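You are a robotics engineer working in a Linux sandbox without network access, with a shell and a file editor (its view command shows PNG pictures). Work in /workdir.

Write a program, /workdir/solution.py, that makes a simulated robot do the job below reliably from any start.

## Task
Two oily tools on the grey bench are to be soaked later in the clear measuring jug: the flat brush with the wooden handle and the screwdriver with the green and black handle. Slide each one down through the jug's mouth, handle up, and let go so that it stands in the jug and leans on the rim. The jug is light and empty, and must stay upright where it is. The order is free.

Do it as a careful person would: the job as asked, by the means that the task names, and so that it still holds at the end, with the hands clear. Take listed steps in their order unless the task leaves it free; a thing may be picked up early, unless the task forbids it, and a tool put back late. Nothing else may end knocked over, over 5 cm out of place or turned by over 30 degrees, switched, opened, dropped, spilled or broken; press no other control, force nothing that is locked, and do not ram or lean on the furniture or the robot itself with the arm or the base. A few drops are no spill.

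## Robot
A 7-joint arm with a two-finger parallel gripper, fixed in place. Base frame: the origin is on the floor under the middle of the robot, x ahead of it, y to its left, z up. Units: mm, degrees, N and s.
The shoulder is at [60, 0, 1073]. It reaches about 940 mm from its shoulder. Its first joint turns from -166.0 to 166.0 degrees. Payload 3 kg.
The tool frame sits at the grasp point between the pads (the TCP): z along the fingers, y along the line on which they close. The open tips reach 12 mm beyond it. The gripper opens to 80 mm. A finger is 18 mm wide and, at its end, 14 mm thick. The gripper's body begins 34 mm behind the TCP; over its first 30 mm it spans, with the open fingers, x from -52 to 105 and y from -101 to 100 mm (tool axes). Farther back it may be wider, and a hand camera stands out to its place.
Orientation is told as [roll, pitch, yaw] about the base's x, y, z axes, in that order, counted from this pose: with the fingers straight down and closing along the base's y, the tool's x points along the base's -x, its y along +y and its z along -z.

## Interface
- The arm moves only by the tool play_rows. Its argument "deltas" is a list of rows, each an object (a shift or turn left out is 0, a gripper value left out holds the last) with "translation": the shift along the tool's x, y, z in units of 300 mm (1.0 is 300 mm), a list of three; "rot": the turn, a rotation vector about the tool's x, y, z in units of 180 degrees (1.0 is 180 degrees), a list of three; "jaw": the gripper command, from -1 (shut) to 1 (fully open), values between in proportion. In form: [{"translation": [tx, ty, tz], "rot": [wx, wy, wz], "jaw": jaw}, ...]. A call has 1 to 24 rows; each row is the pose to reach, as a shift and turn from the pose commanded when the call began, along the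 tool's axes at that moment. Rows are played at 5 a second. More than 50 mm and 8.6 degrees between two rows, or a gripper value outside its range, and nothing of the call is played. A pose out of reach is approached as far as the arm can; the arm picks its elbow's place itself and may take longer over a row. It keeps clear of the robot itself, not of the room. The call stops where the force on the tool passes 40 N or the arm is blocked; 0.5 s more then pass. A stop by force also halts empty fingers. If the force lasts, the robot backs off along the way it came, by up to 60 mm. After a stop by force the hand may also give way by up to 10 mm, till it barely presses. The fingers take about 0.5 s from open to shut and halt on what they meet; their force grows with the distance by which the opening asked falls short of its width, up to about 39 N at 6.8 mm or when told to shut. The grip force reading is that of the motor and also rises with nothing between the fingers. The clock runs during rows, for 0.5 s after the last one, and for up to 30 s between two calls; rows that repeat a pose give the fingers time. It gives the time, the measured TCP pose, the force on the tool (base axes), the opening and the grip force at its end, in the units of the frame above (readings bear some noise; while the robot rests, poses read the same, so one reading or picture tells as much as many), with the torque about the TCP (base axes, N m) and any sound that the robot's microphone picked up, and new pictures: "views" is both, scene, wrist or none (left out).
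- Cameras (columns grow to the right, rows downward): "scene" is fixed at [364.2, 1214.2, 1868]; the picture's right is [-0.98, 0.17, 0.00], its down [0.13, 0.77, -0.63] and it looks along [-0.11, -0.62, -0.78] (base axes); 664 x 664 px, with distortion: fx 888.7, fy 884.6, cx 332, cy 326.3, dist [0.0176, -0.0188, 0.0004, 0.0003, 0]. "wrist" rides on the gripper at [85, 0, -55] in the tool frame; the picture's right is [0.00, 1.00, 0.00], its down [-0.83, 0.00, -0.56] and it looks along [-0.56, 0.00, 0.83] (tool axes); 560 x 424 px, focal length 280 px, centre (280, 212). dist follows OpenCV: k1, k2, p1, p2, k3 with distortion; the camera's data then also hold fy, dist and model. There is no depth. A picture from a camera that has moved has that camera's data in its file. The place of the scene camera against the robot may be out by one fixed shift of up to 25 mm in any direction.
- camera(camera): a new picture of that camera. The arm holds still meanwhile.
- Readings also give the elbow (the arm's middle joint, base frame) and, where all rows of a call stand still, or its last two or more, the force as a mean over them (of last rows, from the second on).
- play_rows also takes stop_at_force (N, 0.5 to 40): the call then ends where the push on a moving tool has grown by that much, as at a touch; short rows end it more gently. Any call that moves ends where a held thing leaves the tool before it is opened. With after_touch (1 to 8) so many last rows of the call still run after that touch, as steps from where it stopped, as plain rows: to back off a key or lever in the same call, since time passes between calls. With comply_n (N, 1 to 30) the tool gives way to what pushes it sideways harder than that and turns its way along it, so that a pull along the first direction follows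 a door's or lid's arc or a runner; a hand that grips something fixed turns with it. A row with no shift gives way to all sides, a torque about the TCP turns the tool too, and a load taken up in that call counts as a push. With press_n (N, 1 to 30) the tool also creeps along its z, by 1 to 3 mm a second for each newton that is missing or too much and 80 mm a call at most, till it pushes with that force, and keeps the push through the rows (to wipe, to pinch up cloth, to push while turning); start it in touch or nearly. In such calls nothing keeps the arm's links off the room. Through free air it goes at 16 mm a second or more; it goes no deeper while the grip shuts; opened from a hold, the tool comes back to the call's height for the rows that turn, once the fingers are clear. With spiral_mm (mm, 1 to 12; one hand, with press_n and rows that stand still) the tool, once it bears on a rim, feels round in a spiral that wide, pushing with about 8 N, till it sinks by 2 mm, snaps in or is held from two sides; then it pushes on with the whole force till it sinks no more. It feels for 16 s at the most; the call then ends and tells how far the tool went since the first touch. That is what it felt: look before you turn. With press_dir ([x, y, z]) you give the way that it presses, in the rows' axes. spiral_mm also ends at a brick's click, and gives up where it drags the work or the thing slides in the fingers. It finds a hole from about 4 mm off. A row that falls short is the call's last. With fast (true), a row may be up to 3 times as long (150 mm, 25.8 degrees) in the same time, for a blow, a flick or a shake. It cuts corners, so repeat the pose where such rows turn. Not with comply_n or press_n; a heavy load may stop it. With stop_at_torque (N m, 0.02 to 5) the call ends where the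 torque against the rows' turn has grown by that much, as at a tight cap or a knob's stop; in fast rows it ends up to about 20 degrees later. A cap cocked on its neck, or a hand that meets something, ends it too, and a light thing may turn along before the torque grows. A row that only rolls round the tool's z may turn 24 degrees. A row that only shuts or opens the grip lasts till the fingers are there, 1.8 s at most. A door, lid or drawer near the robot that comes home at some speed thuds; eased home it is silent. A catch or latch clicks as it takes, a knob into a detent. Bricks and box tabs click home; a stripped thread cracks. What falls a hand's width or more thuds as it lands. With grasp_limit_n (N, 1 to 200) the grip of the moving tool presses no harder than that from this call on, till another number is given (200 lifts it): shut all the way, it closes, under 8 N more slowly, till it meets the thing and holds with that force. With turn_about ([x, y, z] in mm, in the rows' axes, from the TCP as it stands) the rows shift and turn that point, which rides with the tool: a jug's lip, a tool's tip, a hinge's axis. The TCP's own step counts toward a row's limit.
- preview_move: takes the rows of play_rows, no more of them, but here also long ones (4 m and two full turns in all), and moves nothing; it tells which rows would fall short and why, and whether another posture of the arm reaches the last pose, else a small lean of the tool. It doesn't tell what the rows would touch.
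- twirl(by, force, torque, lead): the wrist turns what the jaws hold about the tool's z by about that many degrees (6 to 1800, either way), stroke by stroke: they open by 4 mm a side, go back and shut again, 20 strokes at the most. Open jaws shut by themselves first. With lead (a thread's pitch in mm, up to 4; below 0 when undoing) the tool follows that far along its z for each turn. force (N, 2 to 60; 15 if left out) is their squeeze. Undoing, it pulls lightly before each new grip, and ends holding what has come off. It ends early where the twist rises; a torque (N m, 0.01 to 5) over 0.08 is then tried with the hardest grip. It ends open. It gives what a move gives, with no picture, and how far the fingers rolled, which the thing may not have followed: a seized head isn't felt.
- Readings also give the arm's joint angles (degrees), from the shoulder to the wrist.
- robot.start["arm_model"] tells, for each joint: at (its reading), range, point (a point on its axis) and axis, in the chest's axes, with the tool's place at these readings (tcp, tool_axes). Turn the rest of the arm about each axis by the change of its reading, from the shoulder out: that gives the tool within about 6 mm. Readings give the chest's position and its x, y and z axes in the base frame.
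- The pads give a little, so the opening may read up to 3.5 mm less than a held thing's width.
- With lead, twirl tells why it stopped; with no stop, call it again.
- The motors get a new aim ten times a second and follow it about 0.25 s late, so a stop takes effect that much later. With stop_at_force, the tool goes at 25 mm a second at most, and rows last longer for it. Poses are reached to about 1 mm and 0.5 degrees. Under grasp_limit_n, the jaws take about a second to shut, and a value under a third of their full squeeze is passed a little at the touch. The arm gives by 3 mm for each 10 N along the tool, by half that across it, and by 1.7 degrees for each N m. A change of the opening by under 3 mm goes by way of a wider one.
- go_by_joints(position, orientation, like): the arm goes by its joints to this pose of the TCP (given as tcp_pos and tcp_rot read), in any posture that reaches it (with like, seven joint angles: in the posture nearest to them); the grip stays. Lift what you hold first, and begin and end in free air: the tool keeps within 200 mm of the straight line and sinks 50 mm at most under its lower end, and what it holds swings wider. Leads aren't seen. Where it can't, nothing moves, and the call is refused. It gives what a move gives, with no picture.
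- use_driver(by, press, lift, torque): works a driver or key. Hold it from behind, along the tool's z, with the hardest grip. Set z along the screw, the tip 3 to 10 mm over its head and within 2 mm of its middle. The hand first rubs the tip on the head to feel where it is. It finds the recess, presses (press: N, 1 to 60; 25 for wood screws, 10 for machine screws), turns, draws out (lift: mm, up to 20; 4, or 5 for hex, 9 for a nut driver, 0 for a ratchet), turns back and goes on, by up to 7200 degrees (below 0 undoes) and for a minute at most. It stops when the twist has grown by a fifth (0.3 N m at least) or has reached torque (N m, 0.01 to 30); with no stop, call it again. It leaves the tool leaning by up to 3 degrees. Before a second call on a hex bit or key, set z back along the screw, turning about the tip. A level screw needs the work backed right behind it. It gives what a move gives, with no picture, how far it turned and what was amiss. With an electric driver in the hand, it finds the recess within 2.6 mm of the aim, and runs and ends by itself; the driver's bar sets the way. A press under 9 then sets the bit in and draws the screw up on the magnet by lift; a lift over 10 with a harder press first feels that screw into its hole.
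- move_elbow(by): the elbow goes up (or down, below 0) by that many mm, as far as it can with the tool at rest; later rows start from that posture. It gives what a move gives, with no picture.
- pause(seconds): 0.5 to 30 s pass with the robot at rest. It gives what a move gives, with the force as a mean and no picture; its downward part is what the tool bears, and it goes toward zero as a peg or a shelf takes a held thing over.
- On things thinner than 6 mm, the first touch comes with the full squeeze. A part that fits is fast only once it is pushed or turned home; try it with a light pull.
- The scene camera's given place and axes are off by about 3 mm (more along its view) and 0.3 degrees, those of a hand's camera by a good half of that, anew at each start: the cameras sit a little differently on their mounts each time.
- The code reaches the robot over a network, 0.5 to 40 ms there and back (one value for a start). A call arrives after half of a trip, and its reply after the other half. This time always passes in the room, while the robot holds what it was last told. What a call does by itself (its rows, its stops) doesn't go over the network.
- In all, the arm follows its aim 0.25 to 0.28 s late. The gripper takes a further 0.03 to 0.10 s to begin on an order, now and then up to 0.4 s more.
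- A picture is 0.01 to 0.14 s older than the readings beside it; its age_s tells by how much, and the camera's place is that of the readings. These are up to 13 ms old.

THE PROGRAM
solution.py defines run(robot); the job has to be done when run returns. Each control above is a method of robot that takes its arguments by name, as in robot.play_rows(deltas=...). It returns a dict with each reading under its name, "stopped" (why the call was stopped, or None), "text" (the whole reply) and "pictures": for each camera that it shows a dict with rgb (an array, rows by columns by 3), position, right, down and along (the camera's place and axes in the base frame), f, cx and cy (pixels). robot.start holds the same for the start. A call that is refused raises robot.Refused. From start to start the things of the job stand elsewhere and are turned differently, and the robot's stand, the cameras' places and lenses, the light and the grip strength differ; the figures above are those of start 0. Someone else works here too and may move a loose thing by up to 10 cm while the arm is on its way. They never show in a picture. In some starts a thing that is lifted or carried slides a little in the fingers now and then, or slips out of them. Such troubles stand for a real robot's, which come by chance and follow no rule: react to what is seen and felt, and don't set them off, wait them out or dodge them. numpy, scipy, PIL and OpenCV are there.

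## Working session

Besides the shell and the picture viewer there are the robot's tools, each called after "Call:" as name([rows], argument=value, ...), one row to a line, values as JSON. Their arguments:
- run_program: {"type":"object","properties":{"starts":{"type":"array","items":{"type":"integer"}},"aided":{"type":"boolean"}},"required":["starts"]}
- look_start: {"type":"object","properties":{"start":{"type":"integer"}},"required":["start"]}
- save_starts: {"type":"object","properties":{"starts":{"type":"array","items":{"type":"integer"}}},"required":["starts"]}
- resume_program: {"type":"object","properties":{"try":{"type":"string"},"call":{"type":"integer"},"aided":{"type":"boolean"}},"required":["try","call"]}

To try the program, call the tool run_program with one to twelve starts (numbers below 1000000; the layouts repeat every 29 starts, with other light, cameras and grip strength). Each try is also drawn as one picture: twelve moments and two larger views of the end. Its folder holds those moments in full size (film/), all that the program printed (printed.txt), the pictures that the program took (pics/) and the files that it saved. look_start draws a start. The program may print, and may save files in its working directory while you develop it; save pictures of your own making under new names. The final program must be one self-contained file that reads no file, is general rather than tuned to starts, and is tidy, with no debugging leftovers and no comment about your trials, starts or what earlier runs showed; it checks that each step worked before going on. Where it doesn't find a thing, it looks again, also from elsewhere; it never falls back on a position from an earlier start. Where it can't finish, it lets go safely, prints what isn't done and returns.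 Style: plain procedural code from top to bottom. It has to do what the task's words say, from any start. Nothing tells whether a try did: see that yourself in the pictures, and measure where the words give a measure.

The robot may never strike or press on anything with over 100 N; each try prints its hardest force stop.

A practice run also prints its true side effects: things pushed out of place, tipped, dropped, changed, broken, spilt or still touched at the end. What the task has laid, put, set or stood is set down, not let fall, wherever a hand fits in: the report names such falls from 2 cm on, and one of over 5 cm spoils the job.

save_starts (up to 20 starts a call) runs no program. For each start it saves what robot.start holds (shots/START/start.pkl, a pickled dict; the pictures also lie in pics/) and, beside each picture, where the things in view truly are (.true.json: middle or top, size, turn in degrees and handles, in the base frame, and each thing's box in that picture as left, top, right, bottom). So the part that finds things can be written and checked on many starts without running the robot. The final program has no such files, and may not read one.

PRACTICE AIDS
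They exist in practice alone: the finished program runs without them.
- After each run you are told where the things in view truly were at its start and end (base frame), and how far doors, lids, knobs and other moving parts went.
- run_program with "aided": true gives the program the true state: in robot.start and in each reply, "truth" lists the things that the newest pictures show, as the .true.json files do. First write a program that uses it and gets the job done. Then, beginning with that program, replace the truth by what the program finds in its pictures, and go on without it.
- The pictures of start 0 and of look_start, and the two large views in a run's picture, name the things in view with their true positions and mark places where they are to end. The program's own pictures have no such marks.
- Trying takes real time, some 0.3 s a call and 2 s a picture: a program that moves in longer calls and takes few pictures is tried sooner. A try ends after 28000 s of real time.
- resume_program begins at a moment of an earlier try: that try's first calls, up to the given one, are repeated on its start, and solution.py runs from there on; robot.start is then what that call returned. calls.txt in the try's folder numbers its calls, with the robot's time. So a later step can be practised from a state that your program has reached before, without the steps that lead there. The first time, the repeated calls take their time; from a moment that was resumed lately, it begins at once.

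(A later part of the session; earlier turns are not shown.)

```bash
cd /workdir && cat src/30_vision.py && cat exp2.py
```

```text
# ---------------------------------------------------------------- pictures

def project(view, points):
    """Pixel columns and rows of points; those behind the camera land far outside."""
    offset = np.asarray(points, float) - view["position"]
    depth = offset @ view["along"]
    x, y = (np.where(depth > 5, offset @ view[axis] / np.maximum(depth, 5), 2.5).clip(-2.5, 2.5)
            for axis in ("right", "down"))
    if "dist" in view:
        k1, k2, p1, p2, k3 = view["dist"]
        r2 = np.minimum(x * x + y * y, 1.0)
        gain = 1 + r2 * (k1 + r2 * (k2 + r2 * k3))
        x, y = (x * gain + 2 * p1 * x * y + p2 * (r2 + 2 * x * x),
                y * gain + 2 * p2 * x * y + p1 * (r2 + 2 * y * y))
    return np.stack([view["cx"] + view["f"] * x, view["cy"] + view.get("fy", view["f"]) * y], axis=-1) - 0.5


def sample(view, layer, points):
    pixels = project(view, points).astype(np.float32)
    return cv2.remap(view[layer], pixels[..., 0], pixels[..., 1], cv2.INTER_LINEAR)


def level_grid(middle, reach, cell, height):
    ticks = np.arange(-round(reach / cell), round(reach / cell) + 1) * cell
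    return np.stack(np.broadcast_arrays(middle[0] + ticks[None], middle[1] + ticks[:, None], height), axis=-1)


def paint_hull(image, pixels, value):
    hull = cv2.convexHull(np.round(pixels * 16).astype(np.int32))
    cv2.fillConvexPoly(image, hull, value, cv2.LINE_8, 4)


def prepare(picture, hand=None, opening=None):
    """A picture with its layers: brightness, the two tell-tale colours, and where no finger is in the way."""
    view = dict(picture)
    rgb = picture["rgb"].astype(np.float32)
    view["grey"] = np.log(rgb.mean(2) + 20)
    smooth = cv2.GaussianBlur(rgb, (0, 0), 0.6) + 10
    smooth /= np.median((smooth / smooth[..., 1:2]).reshape(-1, 3), axis=0)
    red, green, blue = np.moveaxis(smooth, 2, 0)
    view["green"] = np.clip((np.log(green / np.maximum(red, blue)) - 0.07) / 0.16, 0, 1)
    warmth = np.minimum(1.3 * np.log(red / green), np.log(green / blue))
    view["wood"] = (np.clip((warmth - 0.05) / 0.08, 0, 1) * np.clip((red - blue - 14) / 8, 0, 1)
                    * (red < 1.5 * green) * (green < 1.8 * blue)).astype(np.float32)
    view["open"] = np.ones(rgb.shape[:2], np.float32)
    if hand is not None:
        for x, y, z in finger_boxes(opening):
            corners = combinations(*[(low - 4, high + 4) for low, high in (x, y, z)]).T
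            paint_hull(view["open"], project(view, moved(hand, corners)), 0)
    return view


# ---------------------------------------------------------------- finding the tools

def draw_tool(view, tool, pose, corner, shape, zoom):
    """Where a tool in this pose shows its colour, in an enlarged window of a picture."""
    sections = tool["sections"]
    rings = moved(pose, section_rings(sections).reshape(-1, 3)).reshape(len(sections), -1, 3)
    pixels = (project(view, rings) - corner + 0.5) * zoom - 0.5
    distance = length_of((rings[1:] + rings[:-1]).mean(1) / 2 - view["position"])
    image = np.zeros((shape[0] * zoom, shape[1] * zoom), np.uint8)
    for k in np.argsort(-distance):
        paint_hull(image, pixels[k:k + 2].reshape(-1, 2), 255 * int(sections[k, 3]))
    return cv2.resize(image, shape[::-1], interpolation=cv2.INTER_AREA).astype(np.float32) / 255


def windows_on(views, tool, pose, margin):
    """The parts of the pictures around a tool's handle."""
    sections = tool["sections"]
    handle = sections[:np.flatnonzero(sections[:, 3])[-1] + 2] + [0, margin, margin, 0]
    handle[[0, -1], 0] += [-margin, margin]
    outline = moved(pose, section_rings(handle).reshape(-1, 3))
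    windows = []
    for view in views:
        near = np.zeros_like(view["open"])
        paint_hull(near, project(view, outline), 1)
        left, top, width, height = cv2.boundingRect(near.astype(np.uint8))
        if width * height > 30:
            part = np.s_[top:top + height, left:left + width]
            seen = view[tool["colour"]][part]
            weight = near[part] * np.maximum(view["open"][part], seen > 0.5)
            zoom = int(np.clip(260 / np.sqrt(width * height), 1, 4))
            windows.append((view, np.array([left, top]), seen, weight, zoom))
    return windows


def match_of(windows, tool, pose):
    """How well a tool in this pose covers the pixels of its colour, from 0 to 1."""
    shares = []
    for view, corner, seen, weight, zoom in windows:
        drawn = draw_tool(view, tool, pose, corner, seen.shape, zoom)
        shares.append((np.minimum(drawn, seen) * weight).sum() / ((np.maximum(drawn, seen) * weight).sum() + 5))
    return float(np.mean(shares)) if shares else 0.0


def fit_tool(views, tool, pose_of, values, steps):
    """Vary the values that give a tool's pose till it matches the pictures; gives the pose and the match."""
    values, steps = np.array(values, float), np.array(steps, float)
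    for scale, margin in ((1.0, 26), (0.35, 12)):
        windows = windows_on(views, tool, pose_of(*values), margin)
        simplex = np.vstack([values, values + np.diag(steps * scale)])
        result = minimize(lambda trial: -match_of(windows, tool, pose_of(*trial)), values, method="Nelder-Mead",
                          options={"initial_simplex": simplex, "xatol": 0.15, "fatol": 0.002,
                                   "maxfev": 45 * len(values)})
        values = result.x
    return pose_of(*values), -result.fun


def fit_lying(views, tool, pose):
    values = [*balance_point(tool, pose)[:2], heading_of(pose[:3, 0])]
    return fit_tool(views, tool, lambda x, y, heading: lying_pose(tool, x, y, heading), values, (7, 7, 7))


def find_lying(views, tool, middle, reach):
    """The best match for a tool that lies on the bench within reach of a point."""
    cell = 4.0
    grid = level_grid(middle, reach + 130, cell, BENCH + tool["lying"])
    seen = sum(sample(view, tool["colour"], grid) for view in views)
    seen /= np.maximum(1, sum(sample(view, "open", grid) for view in views))
    stencil = level_grid((0, 0), 140, cell, 0.0)
    sections = tool["sections"]
    scores = []
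    for heading in range(0, 360, 10):
        along, across = stencil @ direction(heading) + tool["balance"], np.abs(stencil @ direction(heading + 90))
        painted = sections[np.clip(np.searchsorted(sections[:, 0], along) - 1, 0, None), 3] > 0
        inside = (painted & (along > 0) & (across < section_at(tool, along)[..., 1])).astype(np.float32)
        around = cv2.dilate(inside, np.ones((11, 11))) - cv2.dilate(inside, np.ones((3, 3)))
        scores.append(cv2.filter2D(seen, -1, (inside - 0.6 * around) / inside.sum(), borderType=cv2.BORDER_CONSTANT))
    scores = np.array(scores) * (length_of(grid[..., :2] - np.array(middle[:2])) < reach)
    fits = [(None, 0.0)]
    for _ in range(3):
        k, row, column = np.unravel_index(scores.argmax(), scores.shape)
        if scores[k, row, column] < max(0.2, fits[-1][1] - 0.3):
            break
        pose = lying_pose(tool, *grid[row, column, :2], 10.0 * k)
        handle_end = sections[np.flatnonzero(sections[:, 3])[-1] + 1, 0]
        for start in (pose, pose @ shift(handle_end * X) @ turn(Z, 180)):
            fits.append(fit_lying(views, tool, start))
        fits.sort(key=lambda fit: fit[1])
        scores[:, length_of(grid - grid[row, column]) < 90] = 0
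    return fits[-1]


# ---------------------------------------------------------------- finding the jug

def line_layers(view, middle, reach, cell, height):
    """Thin lines on a level plane: how much brighter they are across (mean, cosine and sine part)."""
    grid = level_grid(middle, reach, cell, height)
    pixel = length_of(np.append(middle[:2], height) - view["position"]) / view["f"]
    blur = max(0.8 * pixel, 0.9) / cell
    image = cv2.GaussianBlur(sample(view, "grey", grid), (0, 0), blur)
    valid = cv2.erode((sample(view, "open", grid) > 0.99).astype(np.float32), np.ones((9, 9)))
    xx, yy, xy = (-cv2.Sobel(image, -1, *order) * blur ** 2 / 4 for order in ((2, 0), (0, 2), (1, 1)))
    slope = np.hypot(cv2.Sobel(image, -1, 1, 0), cv2.Sobel(image, -1, 0, 1)) * blur / 8
    gain = valid / (np.sqrt(xx ** 2 + yy ** 2 + 2 * xy ** 2) + 0.5 * slope + 0.006)
    return np.stack([(xx + yy) / 2, (xx - yy) / 2, xy]) * gain


def outline_score(layers, outline, cell):
    """For each cell as the centre: how well a closed outline lies on bright lines."""
    tangent = np.roll(outline, -1, 0) - np.roll(outline, 1, 0)
    across = np.radians(2 * heading_of(tangent) + 180)
    half = int(np.abs(outline).max() / cell) + 2
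    columns, rows = np.round(outline[:, :2] / cell + half).astype(int).T
    score = 0
    for layer, weight in zip(layers, (np.ones_like(across), np.cos(across), np.sin(across))):
        kernel = np.zeros((2 * half + 1, 2 * half + 1), np.float32)
        np.add.at(kernel, (rows, columns), weight / len(outline))
        score = score + cv2.filter2D(layer.astype(np.float32), -1, kernel, borderType=cv2.BORDER_CONSTANT)
    return score


def rim_radius(angle):
    """The rim's distance from the jug's axis at an angle from the jug's heading."""
    from_spout = np.abs(np.asarray(angle) % 360 - 180)
    return np.interp(from_spout, (0, 5, 10, 15, 22, 30, 40), (SPOUT_RADIUS, 70.7, 68.6, 65.9, 62.6, 60.3, RIM_RADIUS))


def find_jug(views, middle, reach, cell):
    """The jug by its dark foot ring and its bright rim: its pose and how clearly it shows."""
    around = np.arange(0, 360, 1.0)
    foot, rim = (sum(line_layers(view, middle, reach + 85, cell, BENCH + height) for view in views) / len(views)
                 for height in (2, JUG_HEIGHT - 1))
    on_foot = outline_score(-foot, FOOT_RING_RADIUS * direction(around), cell)
    on_rim = outline_score(rim, RIM_RADIUS * direction(around), cell)
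    slack = np.ones((2 * int(2.5 / cell) + 1,) * 2)
    score = np.sqrt(np.maximum(cv2.dilate(on_foot, slack) + on_foot, 0.02) * np.maximum(on_rim, 0.01) / 2)
    grid = level_grid(middle, reach + 85, cell, BENCH)
    score *= length_of(grid[..., :2] - np.array(middle[:2])) < reach
    row, column = np.unravel_index(score.argmax(), score.shape)
    half = int(80 / cell)
    window = rim[:, row - half:row + half + 1, column - half:column + half + 1]
    headings = np.arange(0, 360, 5.0)
    spouts = [outline_score(window, rim_radius(around - heading)[:, None] * direction(around), cell)[
        half - 1:half + 2, half - 1:half + 2].max() for heading in headings]
    return shift(grid[row, column]) @ turn(Z, headings[np.argmax(spouts)]), float(score[row, column])

import pickle
def note(job,r):
    job['hand']=shift(r['tcp_pos'])@turn(Z,r['tcp_rot'][2])@turn(Y,r['tcp_rot'][1])@turn(X,r['tcp_rot'][0])@FINGERS_DOWN
    job['joints']=np.array(r['joint angles']); job['opening']=r['width']; return r
def go(job,goal,q):
    r=note(job,job['robot'].go_by_joints(position=place_of(goal).tolist(),orientation=Rotation.from_matrix((goal@FINGERS_DOWN)[:3,:3]).as_euler('xyz',degrees=True).tolist(),like=q.tolist()))
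    print('go',r['time'],q.round(0),(job['joints']-q).round(0),(place_of(job['hand'])-place_of(goal)).round(1),r['stopped'])
def slide(job,goal,preview=False):
    n=max(1,int(np.ceil(length_of(place_of(goal)-place_of(job['hand']))/30)))
    d=job['hand'][:3,:3].T@(place_of(goal)-place_of(job['hand'])); w=turn_between(job['hand'],goal)
    rows=[dict(translation=(d*k/n/300).tolist(),rot=(w*k/n/180).tolist()) for k in range(1,n+1)]
    if preview: print(job['robot'].preview_move(deltas=rows)); return
    qe,e=follow(job['arm'],job['joints'],job['hand'][None],goal[None])
    r=note(job,job['robot'].play_rows(deltas=rows))
    print('slide',r['time'],qe[0].round(0),(job['joints']-qe[0]).round(0),e.round(0),(place_of(job['hand'])-place_of(goal)).round(1),r['stopped'])
def snap(job):
    r=job['robot'].camera(camera='wrist'); return (r['pictures']['wrist'],job['hand'],job['opening'],r['truth'])
def look(job,target,height):
    arm=job['arm']; out=direction(heading_of(target-arm['points'][0]))
    lean,spin=combinations((0,12,24,36,48),range(0,360,30))
    eye=shift(target)@turn(np.cross(out,Z),lean)@turn(Z,spin)@shift(height*Z)@turn(X,180-10)
    goals=eye@np.linalg.inv(job['eye'])
    q,e=postures_for(arm,goals)
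    cost=np.where(e>10,lean*2+length_of((q-job['joints'])*[1,1,1,1,.5,.5,.3])*0.5-np.minimum(e,35),1e9)
    k=cost.argmin(); print('look',lean[k],spin[k],e[k].round(0),(e>10).sum(),place_of(goals[k]).round(0))
    go(job,goals[k],q[k]); views=[snap(job)]
    side=np.cross(Z,out)
    for o in (side*55-out*35,-out*85,-side*55-out*35):
        slide(job,shift(o)@goals[k]); views.append(snap(job))
    return views
def run(robot):
    job={'robot':robot,'arm':read_arm(robot.start)}; note(job,robot.start)
    w=robot.start['pictures']['wrist']; C=shift(w['position']); C[:3,:3]=Rotation.from_matrix(np.column_stack([w['right'],w['down'],w['along']])).as_matrix()
    job['eye']=np.linalg.inv(job['hand'])@C; print(job['eye'].round(3))
    T={t['name']:t for t in robot.start['truth']}; log={'truth':T}
    for n in ('cross screwdriver','measuring jug','chip brush'):
        c=np.array(T[n]['centre']); c[2]=BENCH
        log[n]=look(job,c,400)
    slide(job,shift(-Z*50)@job['hand'],True); slide(job,shift(X*500)@job['hand'],True)
    pickle.dump(log,open('log.pkl','wb'))
```

```bash
cd /workdir && cat lib0.py exp1.py dv.py tile.py t_wrist.py t_scene.py; ls runs; cat shots/0/pics/000_wrist.true.json | head -80
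```

```text
import numpy as np, cv2
from scipy.spatial.transform import Rotation as Rot
DOWN=np.diag([-1.,1.,-1.]); UP=np.array([0,0,1.])
ARM={}; S={}
def turn(axis,deg): return Rot.from_rotvec(np.asarray(axis,float)*np.radians(deg)).as_matrix()
def heading(d): return np.array([np.cos(np.radians(d)),np.sin(np.radians(d)),0])
def load_arm(start):
    m=start['arm_model']; c=np.array(start['chest position'])
    ax=np.array(m['axis']); ax/=np.linalg.norm(ax,axis=1,keepdims=True)
    K=np.array([np.cross(np.eye(3),a) for a in ax])
    ARM.update(at=np.radians(m['at']),lo=np.radians(m['range'])[:,0],hi=np.radians(m['range'])[:,1],point=np.array(m['point'])+c,axis=ax,K=K,K2=K@K,
      tcp=np.array(m['tcp'])+c,R=Rot.from_matrix(np.array(m['tool_axes']).T).as_matrix())
def fk(q):
    q=np.atleast_2d(q); n=len(q); R=np.tile(np.eye(3),(n,1,1)); t=np.zeros((n,3)); P=np.empty((n,7,3)); A=np.empty((n,7,3))
    d=q-ARM['at']; s=np.sin(d); c=1-np.cos(d)
    for j in range(7):
        P[:,j]=R@ARM['point'][j]+t; A[:,j]=R@ARM['axis'][j]
        R=R@(np.eye(3)+s[:,j,None,None]*ARM['K'][j]+c[:,j,None,None]*ARM['K2'][j])
        t=P[:,j]-R@ARM['point'][j]
    return R@ARM['tcp']+t,R@ARM['R'],P,A
def ik(p,R,q,steps=60,margin=np.radians(6),pull=0.05):
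    q=np.array(np.atleast_2d(q),float); lo=ARM['lo']+margin; hi=ARM['hi']-margin; mid=(lo+hi)/2; half=(hi-lo)/2
    for i in range(steps):
        tp,tR,P,A=fk(q)
        e=np.concatenate([(p-tp)/300,Rot.from_matrix(R@tR.transpose(0,2,1)).as_rotvec()],1)
        J=np.concatenate([np.cross(A,tp[:,None]-P)/300,A],2).transpose(0,2,1)
        u=(q-mid)/half; z=-(pull if i<steps-10 else 0)*(u**5*3); z[:,2]-=(pull if i<steps-10 else 0)*q[:,2]
        lam=0.002+0.05*(e*e).sum(1)
        y=np.linalg.solve(J@J.transpose(0,2,1)+lam[:,None,None]*np.eye(6),(e-(J@z[...,None])[...,0])[...,None])
        dq=(J.transpose(0,2,1)@y)[...,0]+z
        dq*=np.minimum(1,0.5/np.maximum(np.abs(dq).max(1),1e-9))[:,None]
        q=np.clip(q+dq,lo,hi)
    tp,tR,_,_=fk(q)
    return q,(np.linalg.norm(p-tp,axis=1)<1)&(Rot.from_matrix(R@tR.transpose(0,2,1)).magnitude()<0.006)
def note(r):
    S.update(p=np.array(r['tcp_pos']),R=Rot.from_euler('xyz',r['tcp_rot'],degrees=True).as_matrix()@DOWN,q=np.radians(r['joint angles']),width=r['width'],r=r); return r
def rpy(R): return Rot.from_matrix(R@DOWN).as_euler('xyz',degrees=True).tolist()
def solve(p,R):
    rng=np.random.default_rng(0); seeds=np.vstack([S['q'],S['q']+rng.normal(0,1,(60,7))*[.3,.2,.3,.3,1,.5,2]])
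    q,ok=ik(p,R,np.clip(seeds,ARM['lo'],ARM['hi']))
    ok&=fk(q)[2][:,3,2]>1150
    if not ok.any(): return None
    q=q[ok]; return q[np.argmin(np.linalg.norm(q-S['q'],axis=1))]
def goto(robot,p,R):
    q=solve(p,R)
    if q is None: raise RuntimeError('no ik')
    r=note(robot.go_by_joints(position=np.asarray(p,float).tolist(),orientation=rpy(R),like=np.degrees(q).tolist()))
    print('goto t',r['time'],'want',np.degrees(q).round(0),'got',r['joint angles'],'err',(S['p']-p).round(1),round(np.degrees(Rot.from_matrix(R@S['R'].T).magnitude()),2),'fk',(fk(S['q'])[0][0]-S['p']).round(1),r['stopped'],'w',r['width'])
    return r
def slide(robot,p,R=None,step=20,jaw=None,**kw):
    R=S['R'] if R is None else R
    d=S['R'].T@(p-S['p']); w=Rot.from_matrix(S['R'].T@R).as_rotvec(degrees=True)
    n=int(min(24,max(1,np.ceil(np.linalg.norm(d)/step),np.ceil(np.linalg.norm(w)/6))))
    rows=[dict(translation=(d*k/n/300).tolist(),rot=(w*k/n/180).tolist(),**({} if jaw is None else {'jaw':jaw})) for k in range(1,n+1)]
    r=note(robot.play_rows(deltas=rows,**kw))
    print('slide t',r['time'],'got',r['joint angles'],'err',(S['p']-p).round(1),round(np.degrees(Rot.from_matrix(R@S['R'].T).magnitude()),2),r['stopped'],'w',r['width'],'F',r['force'],r['ft_torque'])
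    return r
def jaws(robot,mm,n=3,**kw):
    r=note(robot.play_rows(deltas=[{'jaw':mm/40-1}]*n,**kw)); print('jaws',mm,r['time'],r['width'],r['finger_force'],r['force'],r['stopped']); return r
def truth(robot,tag='',cam='scene'):
    r=robot.camera(camera=cam); T={t['name']:t for t in r['truth']}
    for k in ('chip brush','cross screwdriver','measuring jug'):
        if k in T: print('   ',tag,k,*[T[k].get(a) for a in ('centre','yaw','tilt','foot_top_z','handles')])
    return T
def pick(robot,t,L,back,theta,openw,zc):
    first=True
    while True:
        d=heading(t['yaw']); c=np.array(t['centre'],float); g=c-d*(L/2-back); 
        g[2]=730+max(12*np.cos(np.radians(theta))+9*np.sin(np.radians(theta))+1.5,zc)
        R=np.column_stack([-d,np.cross(-UP,-d),-UP])@turn([0,1,0],-theta)
        if first: goto(robot,g+UP*150,R); jaws(robot,openw,views='wrist'); first=False
        slide(robot,g+UP*45,R)
        t2=truth(robot,'hover','wrist')[t['name']]
        if np.linalg.norm(np.array(t2['centre'])-t['centre'])<3: break
        t=t2
    slide(robot,g,R,stop_at_force=4)
    jaws(robot,0,4,views='wrist')
    tipw=c+d*L/2
    tip=S['R'].T@(tipw-S['p']); ax=S['R'].T@d
    slide(robot,S['p']+UP*60,step=10,views='wrist'); slide(robot,S['p']+UP*160)
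    truth(robot,'lifted')
    return tip,ax
def insert(robot,jug,tip,ax,psi,lam,tipxy,w,roll=0):
    u=heading(psi); d=-(UP*np.cos(np.radians(lam))+u*np.sin(np.radians(lam))); y=np.cross(u,UP)
    A=np.column_stack([ax,[0,1,0],np.cross(ax,[0,1,0])]); B=np.column_stack([d,y,np.cross(d,y)])
    R=turn(d,roll)@B@np.linalg.inv(A); R=Rot.from_matrix(R).as_matrix(); print('z',R[:,2],'x',R[:,0])
    end=jug+u*tipxy[0]+y*tipxy[1]+UP*6
    top=jug+y*tipxy[1]*0.8+UP*215
    goto(robot,top-R@tip,R); robot.camera(camera='wrist'); truth(robot,'above')
    slide(robot,end+UP*12-R@tip,R,step=12,views='wrist'); slide(robot,end-UP*6-R@tip,R,step=3,stop_at_force=2,views='wrist'); print('tip',S['p']+S['R']@tip-jug)
    truth(robot,'down')
    jaws(robot,S['width']+14,5,views='wrist'); truth(robot,'open')
    slide(robot,S['p']-R[:,2]*70+UP*10,step=8,views='wrist'); slide(robot,S['p']+UP*80,views='wrist'); robot.pause(seconds=2); truth(robot,'end')
def run(robot):
    load_arm(robot.start); note(robot.start)
    T={t['name']:t for t in robot.start['truth']}
    j=T['measuring jug']; jug=np.array(j['centre'],float)-heading(j['yaw'])*14.5; jug[2]=730
    tip,ax=pick(robot,T['chip brush'],220,30,15,55,0)
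    insert(robot,jug,tip,ax,60,20,(-8,8),30)
    tip,ax=pick(robot,T['cross screwdriver'],204,25,15,55,15)
    insert(robot,jug,tip,ax,100,16,(-25,-28),30)
import json,cv2,numpy as np,pickle
from scipy.spatial.transform import Rotation as Rot
R0=np.diag([-1.,1.,-1.])
def load(f):
    p={k:(np.array(v) if isinstance(v,list) else v) for k,v in json.load(open(f.replace('.png','.json'))).items()}
    p['rgb']=cv2.imread(f)[:,:,::-1].copy(); return p
def project(p,X):
    d=np.asarray(X,float)-p['position']; z=d@p['along']; x=d@p['right']/z; y=d@p['down']/z
    if 'dist' in p:
        k1,k2,p1,p2,k3=p['dist']; r2=x*x+y*y; g=1+r2*(k1+r2*(k2+r2*k3))
        x,y=x*g+2*p1*x*y+p2*(r2+2*x*x),y*g+p1*(r2+2*y*y)+2*p2*x*y
    return np.stack([p['cx']+p['f']*x,p['cy']+p.get('fy',p['f'])*y],-1)
def rect(p,o,a,b,ra,rb,s=4,grid=10):
    u=np.arange(ra[0],ra[1],1/s); v=np.arange(rb[0],rb[1],1/s)
    X=np.asarray(o,float)+u[None,:,None]*np.asarray(a,float)+v[:,None,None]*np.asarray(b,float)
    uv=project(p,X).astype(np.float32)-0.5
    im=cv2.remap(p['rgb'][:,:,::-1].copy(),uv[...,0],uv[...,1],cv2.INTER_CUBIC)
    o=im.copy()
    if grid:
        for g in range(int(np.ceil(ra[0]/grid))*grid,int(ra[1]),grid):
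            x=int((g-ra[0])*s); cv2.line(o,(x,0),(x,im.shape[0]),(0,255,255) if g%50 else (0,0,255),1)
            if g%20==0: cv2.putText(im,str(g),(x+1,10),0,0.35,(0,255,0),1)
        for g in range(int(np.ceil(rb[0]/grid))*grid,int(rb[1]),grid):
            y=int((g-rb[0])*s); cv2.line(o,(0,y),(im.shape[1],y),(0,255,255) if g%50 else (0,0,255),1)
            if g%20==0: cv2.putText(im,str(g),(1,y),0,0.35,(0,255,0),1)
        im=cv2.addWeighted(im,0.8,o,0.2,0)
    return im
def stack(ims,nc):
    H=max(i.shape[0] for i in ims); W=max(i.shape[1] for i in ims)
    ims=[np.pad(i,((0,H-i.shape[0]),(0,W-i.shape[1]),(0,0))) for i in ims]
    while len(ims)%nc: ims.append(np.zeros_like(ims[0]))
    return np.vstack([np.hstack(ims[i:i+nc]) for i in range(0,len(ims),nc)])
def dirv(d): return np.array([np.cos(np.radians(d)),np.sin(np.radians(d)),0])
import sys,cv2,numpy as np
out=sys.argv[1]; nc=int(sys.argv[2]); sc=float(sys.argv[3]); ims=[]
for f in sys.argv[4:]:
    im=cv2.imread(f); im=cv2.resize(im,None,fx=sc,fy=sc,interpolation=cv2.INTER_CUBIC if sc>1 else cv2.INTER_AREA)
    cv2.putText(im,'/'.join(f.split('/')[-3::2]),(5,15),0,0.5,(0,255,255),1); ims.append(im)
H=max(i.shape[0] for i in ims); W=max(i.shape[1] for i in ims)
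ims=[np.pad(i,((0,H-i.shape[0]),(0,W-i.shape[1]),(0,0))) for i in ims]
while len(ims)%nc: ims.append(np.zeros_like(ims[0]))
cv2.imwrite(out,np.vstack([np.hstack(ims[i:i+nc]) for i in range(0,len(ims),nc)]))
import sys,pickle,json,time,glob
from sol import *
from dv import stack
def truth_pose(t,tool):
    c=np.array(t['centre'])+direction(t['yaw'])*(tool['balance']-tool['length']/2); return lying_pose(tool,c[0],c[1],t['yaw'])
ims=[]
for f in sorted(glob.glob('runs/009*/log.pkl')):
    log=pickle.load(open(f,'rb')); T=log['truth']; out=[]
    for tool,n in ((SCREWDRIVER,'cross screwdriver'),(BRUSH,'chip brush')):
        vs=[prepare(*v[:3]) for v in log[n]]; t0=time.time()
        p,m=find_lying(vs,tool,T[n]['centre'],200); tp=truth_pose(T[n],tool)
        out.append('none' if p is None else '%.2f %s %4.1f t%.1f'%(m,(np.linalg.inv(tp)@p)[:2,3].round(1),turn_between(tp,p)[2],time.time()-t0))
        ims.append(vs[0]['rgb'][:,:,::-1]*(0.6+0.4*vs[0]['open'][...,None]))
    j=T['measuring jug']; c=np.array(j['centre'])-direction(j['yaw'])*14.5
    vs=[prepare(*v[:3]) for v in log['measuring jug']]; ims.append(vs[0]['rgb'][:,:,::-1])
    print(f,*out)
    for vv in [vs]+[[v] for v in vs]+[[prepare(*v[:3]) for v in log[n]] for n in ('cross screwdriver','chip brush')]:
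        t1=time.time();p,m=find_jug(vv,c,300,1.0)
        print('    jug %.2f'%m,(place_of(p)-c)[:2].round(1),round((heading_of(p[:3,0])-j['yaw']+180)%360-180),'t %.1f'%(time.time()-t1),end='')
    print()
cv2.imwrite('v/a.png',stack([i.astype(np.uint8) for i in ims],3))
import sys,pickle,json,time
from sol import *
def truth_pose(t,tool):
    c=np.array(t['centre'])+direction(t['yaw'])*(tool['balance']-tool['length']/2); return lying_pose(tool,c[0],c[1],t['yaw'])
for s in range(int(sys.argv[1]),int(sys.argv[2])):
    d=pickle.load(open(f'shots/{s}/start.pkl','rb')); v=prepare(d['pictures']['scene'])
    T={t['name']:t for t in json.load(open(f'shots/{s}/pics/000_scene.true.json'))['things']}
    t0=time.time(); out=[]
    for tool,n in ((SCREWDRIVER,'cross screwdriver'),(BRUSH,'chip brush')):
        p,m=find_lying([v],tool,(450,150),850); tp=truth_pose(T[n],tool)
        out.append('none' if p is None else '%.2f %s %4.0f'%(m,(balance_point(tool,p)-balance_point(tool,tp))[:2].round(0),turn_between(tp,p)[2]))
    t1=time.time()
    j=T['measuring jug']; c=np.array(j['centre'])-direction(j['yaw'])*14.5
    p,m=find_jug([v],(450,150),800,1.6)
    print(s,*out,'| jug %.2f'%m,(place_of(p)-c)[:2].round(0),round((heading_of(p[:3,0])-j['yaw']+180)%360-180),'t %.1f %.1f'%(t1-t0,time.time()-t1),sep='\t')
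003_start0
004_start0
005_start0
009_start18
009_start21
009_start3
009_start9
{"time_s": 0.0, "things": [{"name": "chip brush", "centre": [359.0, 695.0, 738.0], "size": [220.0, 51.0, 17.0], "yaw": 150.0, "tilt": 0, "foot_top_z": [730.0, 747.0], "handles": [[415.0, 662.0, 738.0]], "box": [336, 192, 412, 265]}, {"name": "measuring jug", "centre": [356.0, 484.0, 802.0], "size": [173.0, 120.0, 145.0], "yaw": 40.0, "tilt": 0, "foot_top_z": [730.0, 875.0], "handles": [[418.0, 536.0, 810.0]], "box": [239, 208, 306, 294]}, {"name": "cross screwdriver", "centre": [364.0, 178.0, 745.0], "size": [204.0, 34.0, 31.0], "yaw": 22.0, "tilt": 0, "foot_top_z": [730.0, 761.0], "handles": [[312.0, 157.0, 745.0]], "box": [107, 198, 170, 263]}]}
```

View /workdir/start0/pics/000_scene.png

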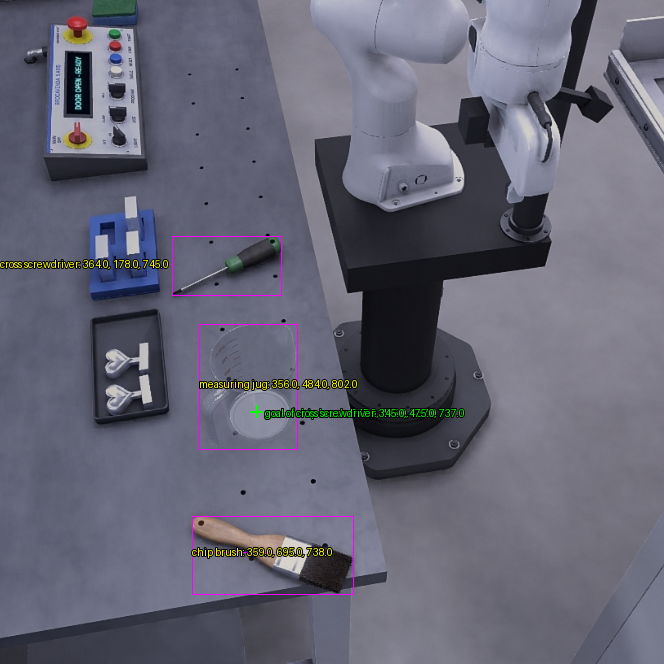

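```bash
cd /workdir && cat mont.py summ.py; ls v | head -50; python3 tile.py v/all1.png 5 0.55 $(for s in $(seq 0 14); do echo shots/$s/pics/000_scene.png; done); python3 tile.py v/all2.png 5 0.55 $(for s in $(seq 15 28); do echo shots/$s/pics/000_scene.png; done); python3 summ.py | head -40
```

```text
import pickle,sys,numpy as np,cv2
cam=sys.argv[1]; out=sys.argv[2]; ss=[int(a) for a in sys.argv[4:]]; nc=int(sys.argv[3])
ims=[]
for s in ss:
    im=pickle.load(open(f'shots/{s}/start.pkl','rb'))['pictures'][cam]['rgb'][:,:,::-1].copy()
    cv2.putText(im,str(s),(5,25),0,0.9,(0,255,255),2); ims.append(im)
while len(ims)%nc: ims.append(np.zeros_like(ims[0]))
cv2.imwrite(out,np.vstack([np.hstack(ims[i:i+nc]) for i in range(0,len(ims),nc)]))
import pickle,json,sys,glob,os
import numpy as np
for s in sorted(int(os.path.basename(p)) for p in glob.glob('shots/*')):
    d=pickle.load(open(f'shots/{s}/start.pkl','rb'))
    t=json.load(open(f'shots/{s}/pics/000_scene.true.json'))
    sc=d['pictures']['scene']
    print(s,'tcp',d['tcp_pos'],d['tcp_rot'],'chest',d['chest position'],'cam',sc['position'],sc['along'],sc['f'],d['pictures']['wrist']['f'])
    for th in t['things']:
        print('    ',th['name'],th.get('centre'),th.get('size'),th.get('yaw'),th.get('tilt'),th.get('foot_top_z'),th.get('handles'))
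a.png
b.png
c.png
d.png
e.png
0 tcp [43.5, 492.4, 1193.3] [0.0, 0.0, 0.0] chest [-0.0, 0.1, 1072.9] cam [ 364.2 1214.2 1868. ] [-0.1082 -0.6165 -0.7799] 888.7 280.4
     chip brush [359.0, 695.0, 738.0] [220.0, 51.0, 17.0] 150.0 0 [730.0, 747.0] [[415.0, 662.0, 738.0]]
     measuring jug [356.0, 484.0, 802.0] [173.0, 120.0, 145.0] 40.0 0 [730.0, 875.0] [[418.0, 536.0, 810.0]]
     cross screwdriver [364.0, 178.0, 745.0] [204.0, 34.0, 31.0] 22.0 0 [730.0, 761.0] [[312.0, 157.0, 745.0]]
1 tcp [393.1, 206.2, 1154.0] [0.0, 0.0, 0.0] chest [0.0, -0.2, 1073.1] cam [ 129.4 1353.1 1642.5] [ 0.2355 -0.7512 -0.6167] 896.1 280.4
     chip brush [539.0, 714.0, 738.0] [220.0, 51.0, 17.0] -8.0 0 [730.0, 747.0] [[475.0, 722.0, 738.0]]
     measuring jug [408.0, 329.0, 802.0] [173.0, 120.0, 145.0] -74.0 0 [730.0, 875.0] [[431.0, 252.0, 810.0]]
     cross screwdriver [387.0, 96.0, 745.0] [204.0, 34.0, 31.0] 66.0 0 [730.0, 761.0] [[364.0, 44.0, 745.0]]
     aluminium blank [557.0, 197.0, 771.0] [52.0, 20.0, 72.0] -90.0 0 [735.0, 807.0] None
     aluminium blank [557.0, 282.0, 771.0] [52.0, 20.0, 72.0] -90.0 0 [735.0, 807.0] None
     aluminium blank [607.0, 282.0, 771.0] [52.0, 20.0, 72.0] -90.0 0 [735.0, 807.0] None
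2 tcp [525.4, 61.8, 1096.2] [0.0, 0.0, 0.0] chest [0.2, -0.1, 1072.8] cam [1.0000e-01 1.2407e+03 1.8619e+03] [ 0.2522 -0.6288 -0.7355] 887.3 280.4
     chip brush [481.0, 710.0, 738.0] [220.0, 51.0, 17.0] -126.0 0 [730.0, 747.0] [[519.0, 762.0, 738.0]]
     measuring jug [301.0, 438.0, 802.0] [173.0, 120.0, 145.0] 41.0 0 [730.0, 875.0] [[361.0, 491.0, 810.0]]
     cross screwdriver [429.0, -35.0, 745.0] [204.0, 34.0, 31.0] -76.0 0 [730.0, 761.0] [[415.0, 20.0, 745.0]]
     aluminium blank [553.0, 97.0, 771.0] [52.0, 20.0, 72.0] -90.0 0 [735.0, 807.0] None
     main switch [602.0, -58.0, 795.0] None None None None [[601.0, -58.0, 801.0]]
     light switch [528.0, -55.0, 782.0] None None None None [[527.0, -55.0, 788.0]]
     aluminium blank [553.0, 182.0, 771.0] [52.0, 20.0, 72.0] -90.0 0 [735.0, 807.0] None
     aluminium blank [603.0, 182.0, 771.0] [52.0, 20.0, 72.0] -90.0 0 [735.0, 807.0] None
     vice switch [528.0, -125.0, 782.0] None None None None [[527.0, -125.0, 788.0]]
     blank rack [578.0, 140.0, 741.0] [182.0, 112.0, 22.0] -90.0 0 [730.0, 752.0] None
     program switch [528.0, -200.0, 782.0] None None None None [[527.0, -200.0, 788.0]]
3 tcp [541.8, 34.6, 1162.9] [-0.1, 0.0, 0.0] chest [-0.2, -0.1, 1073.0] cam [1193.1 -284.7 1611.5] [-0.5999  0.3362 -0.726 ] 727.9 280.4
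     chip brush [928.0, 140.0, 738.0] [220.0, 51.0, 17.0] 91.0 0 [730.0, 747.0] [[929.0, 76.0, 738.0]]
     measuring jug [550.0, -21.0, 802.0] [173.0, 120.0, 145.0] -82.0 0 [730.0, 875.0] [[561.0, -101.0, 810.0]]
     cross screwdriver [380.0, -166.0, 745.0] [204.0, 34.0, 31.0] 176.0 0 [730.0, 761.0] [[436.0, -171.0, 745.0]]
4 tcp [419.4, 76.5, 1125.9] [0.0, 0.0, 0.0] chest [0.0, -0.0, 1072.9] cam [ 758.2  880.8 1519.3] [-0.1708 -0.7316 -0.66  ] 658.4 280.4
     chip brush [514.0, 362.0, 738.0] [220.0, 51.0, 17.0] 70.0 0 [730.0, 747.0] [[492.0, 302.0, 738.0]]
     measuring jug [584.0, 126.0, 802.0] [173.0, 120.0, 145.0] 171.0 0 [730.0, 875.0] [[504.0, 139.0, 810.0]]
     cross screwdriver [909.0, -45.0, 745.0] [204.0, 34.0, 31.0] -161.0 0 [730.0, 761.0] [[962.0, -27.0, 745.0]]
5 tcp [403.1, 153.1, 1157.0] [0.0, 0.0, 0.0] chest [-0.1, 0.1, 1073.0] cam [ 862.7  590.6 1738.3] [-0.4777 -0.2844 -0.8312] 665.3 280.4
     chip brush [489.0, 686.0, 738.0] [220.0, 51.0, 17.0] -142.0 0 [730.0, 747.0] [[540.0, 726.0, 738.0]]
     measuring jug [331.0, 352.0, 802.0] [173.0, 120.0, 145.0] -92.0 0 [730.0, 875.0] [[329.0, 272.0, 810.0]]
     cross screwdriver [504.0, -45.0, 745.0] [204.0, 34.0, 31.0] -176.0 0 [730.0, 761.0] [[560.0, -41.0, 745.0]]
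6 tcp [287.5, 373.1, 1122.5] [0.0, 0.0, 0.0] chest [-0.1, 0.1, 1073.0] cam [1317.7  278.  1446.9] [-0.8323  0.0035 -0.5543] 589.0 280.4
     chip brush [643.0, 632.0, 738.0] [220.0, 51.0, 17.0] 14.0 0 [730.0, 747.0] [[580.0, 617.0, 738.0]]
     measuring jug [484.0, 438.0, 802.0] [173.0, 120.0, 145.0] -16.0 0 [730.0, 875.0] [[561.0, 416.0, 810.0]]
     cross screwdriver [349.0, -123.0, 745.0] [204.0, 34.0, 31.0] 99.0 0 [730.0, 761.0] [[358.0, -179.0, 745.0]]
7 tcp [349.7, 304.1, 1170.1] [0.0, 0.0, 0.0] chest [0.1, -0.0, 1073.0] cam [1026.2  719.6 1462.5] [-0.4812 -0.5882 -0.65  ] 679.0 280.4Traceback (most recent call last):
  File "/workdir/summ.py", line 7, in <module>
    print(s,'tcp',d['tcp_pos'],d['tcp_rot'],'chest',d['chest position'],'cam',sc['position'],sc['along'],sc['f'],d['pictures']['wrist']['f'])
    ~~~~~^^^^^^^^^^^^^^^^^^^^^^^^^^^^^^^^^^^^^^^^^^^^^^^^^^^^^^^^^^^^^^^^^^^^^^^^^^^^^^^^^^^^^^^^^^^^^^^^^^^^^^^^^^^^^^^^^^^^^^^^^^^^^^^^^^^^
BrokenPipeError: [Errno 32] Broken pipe
```

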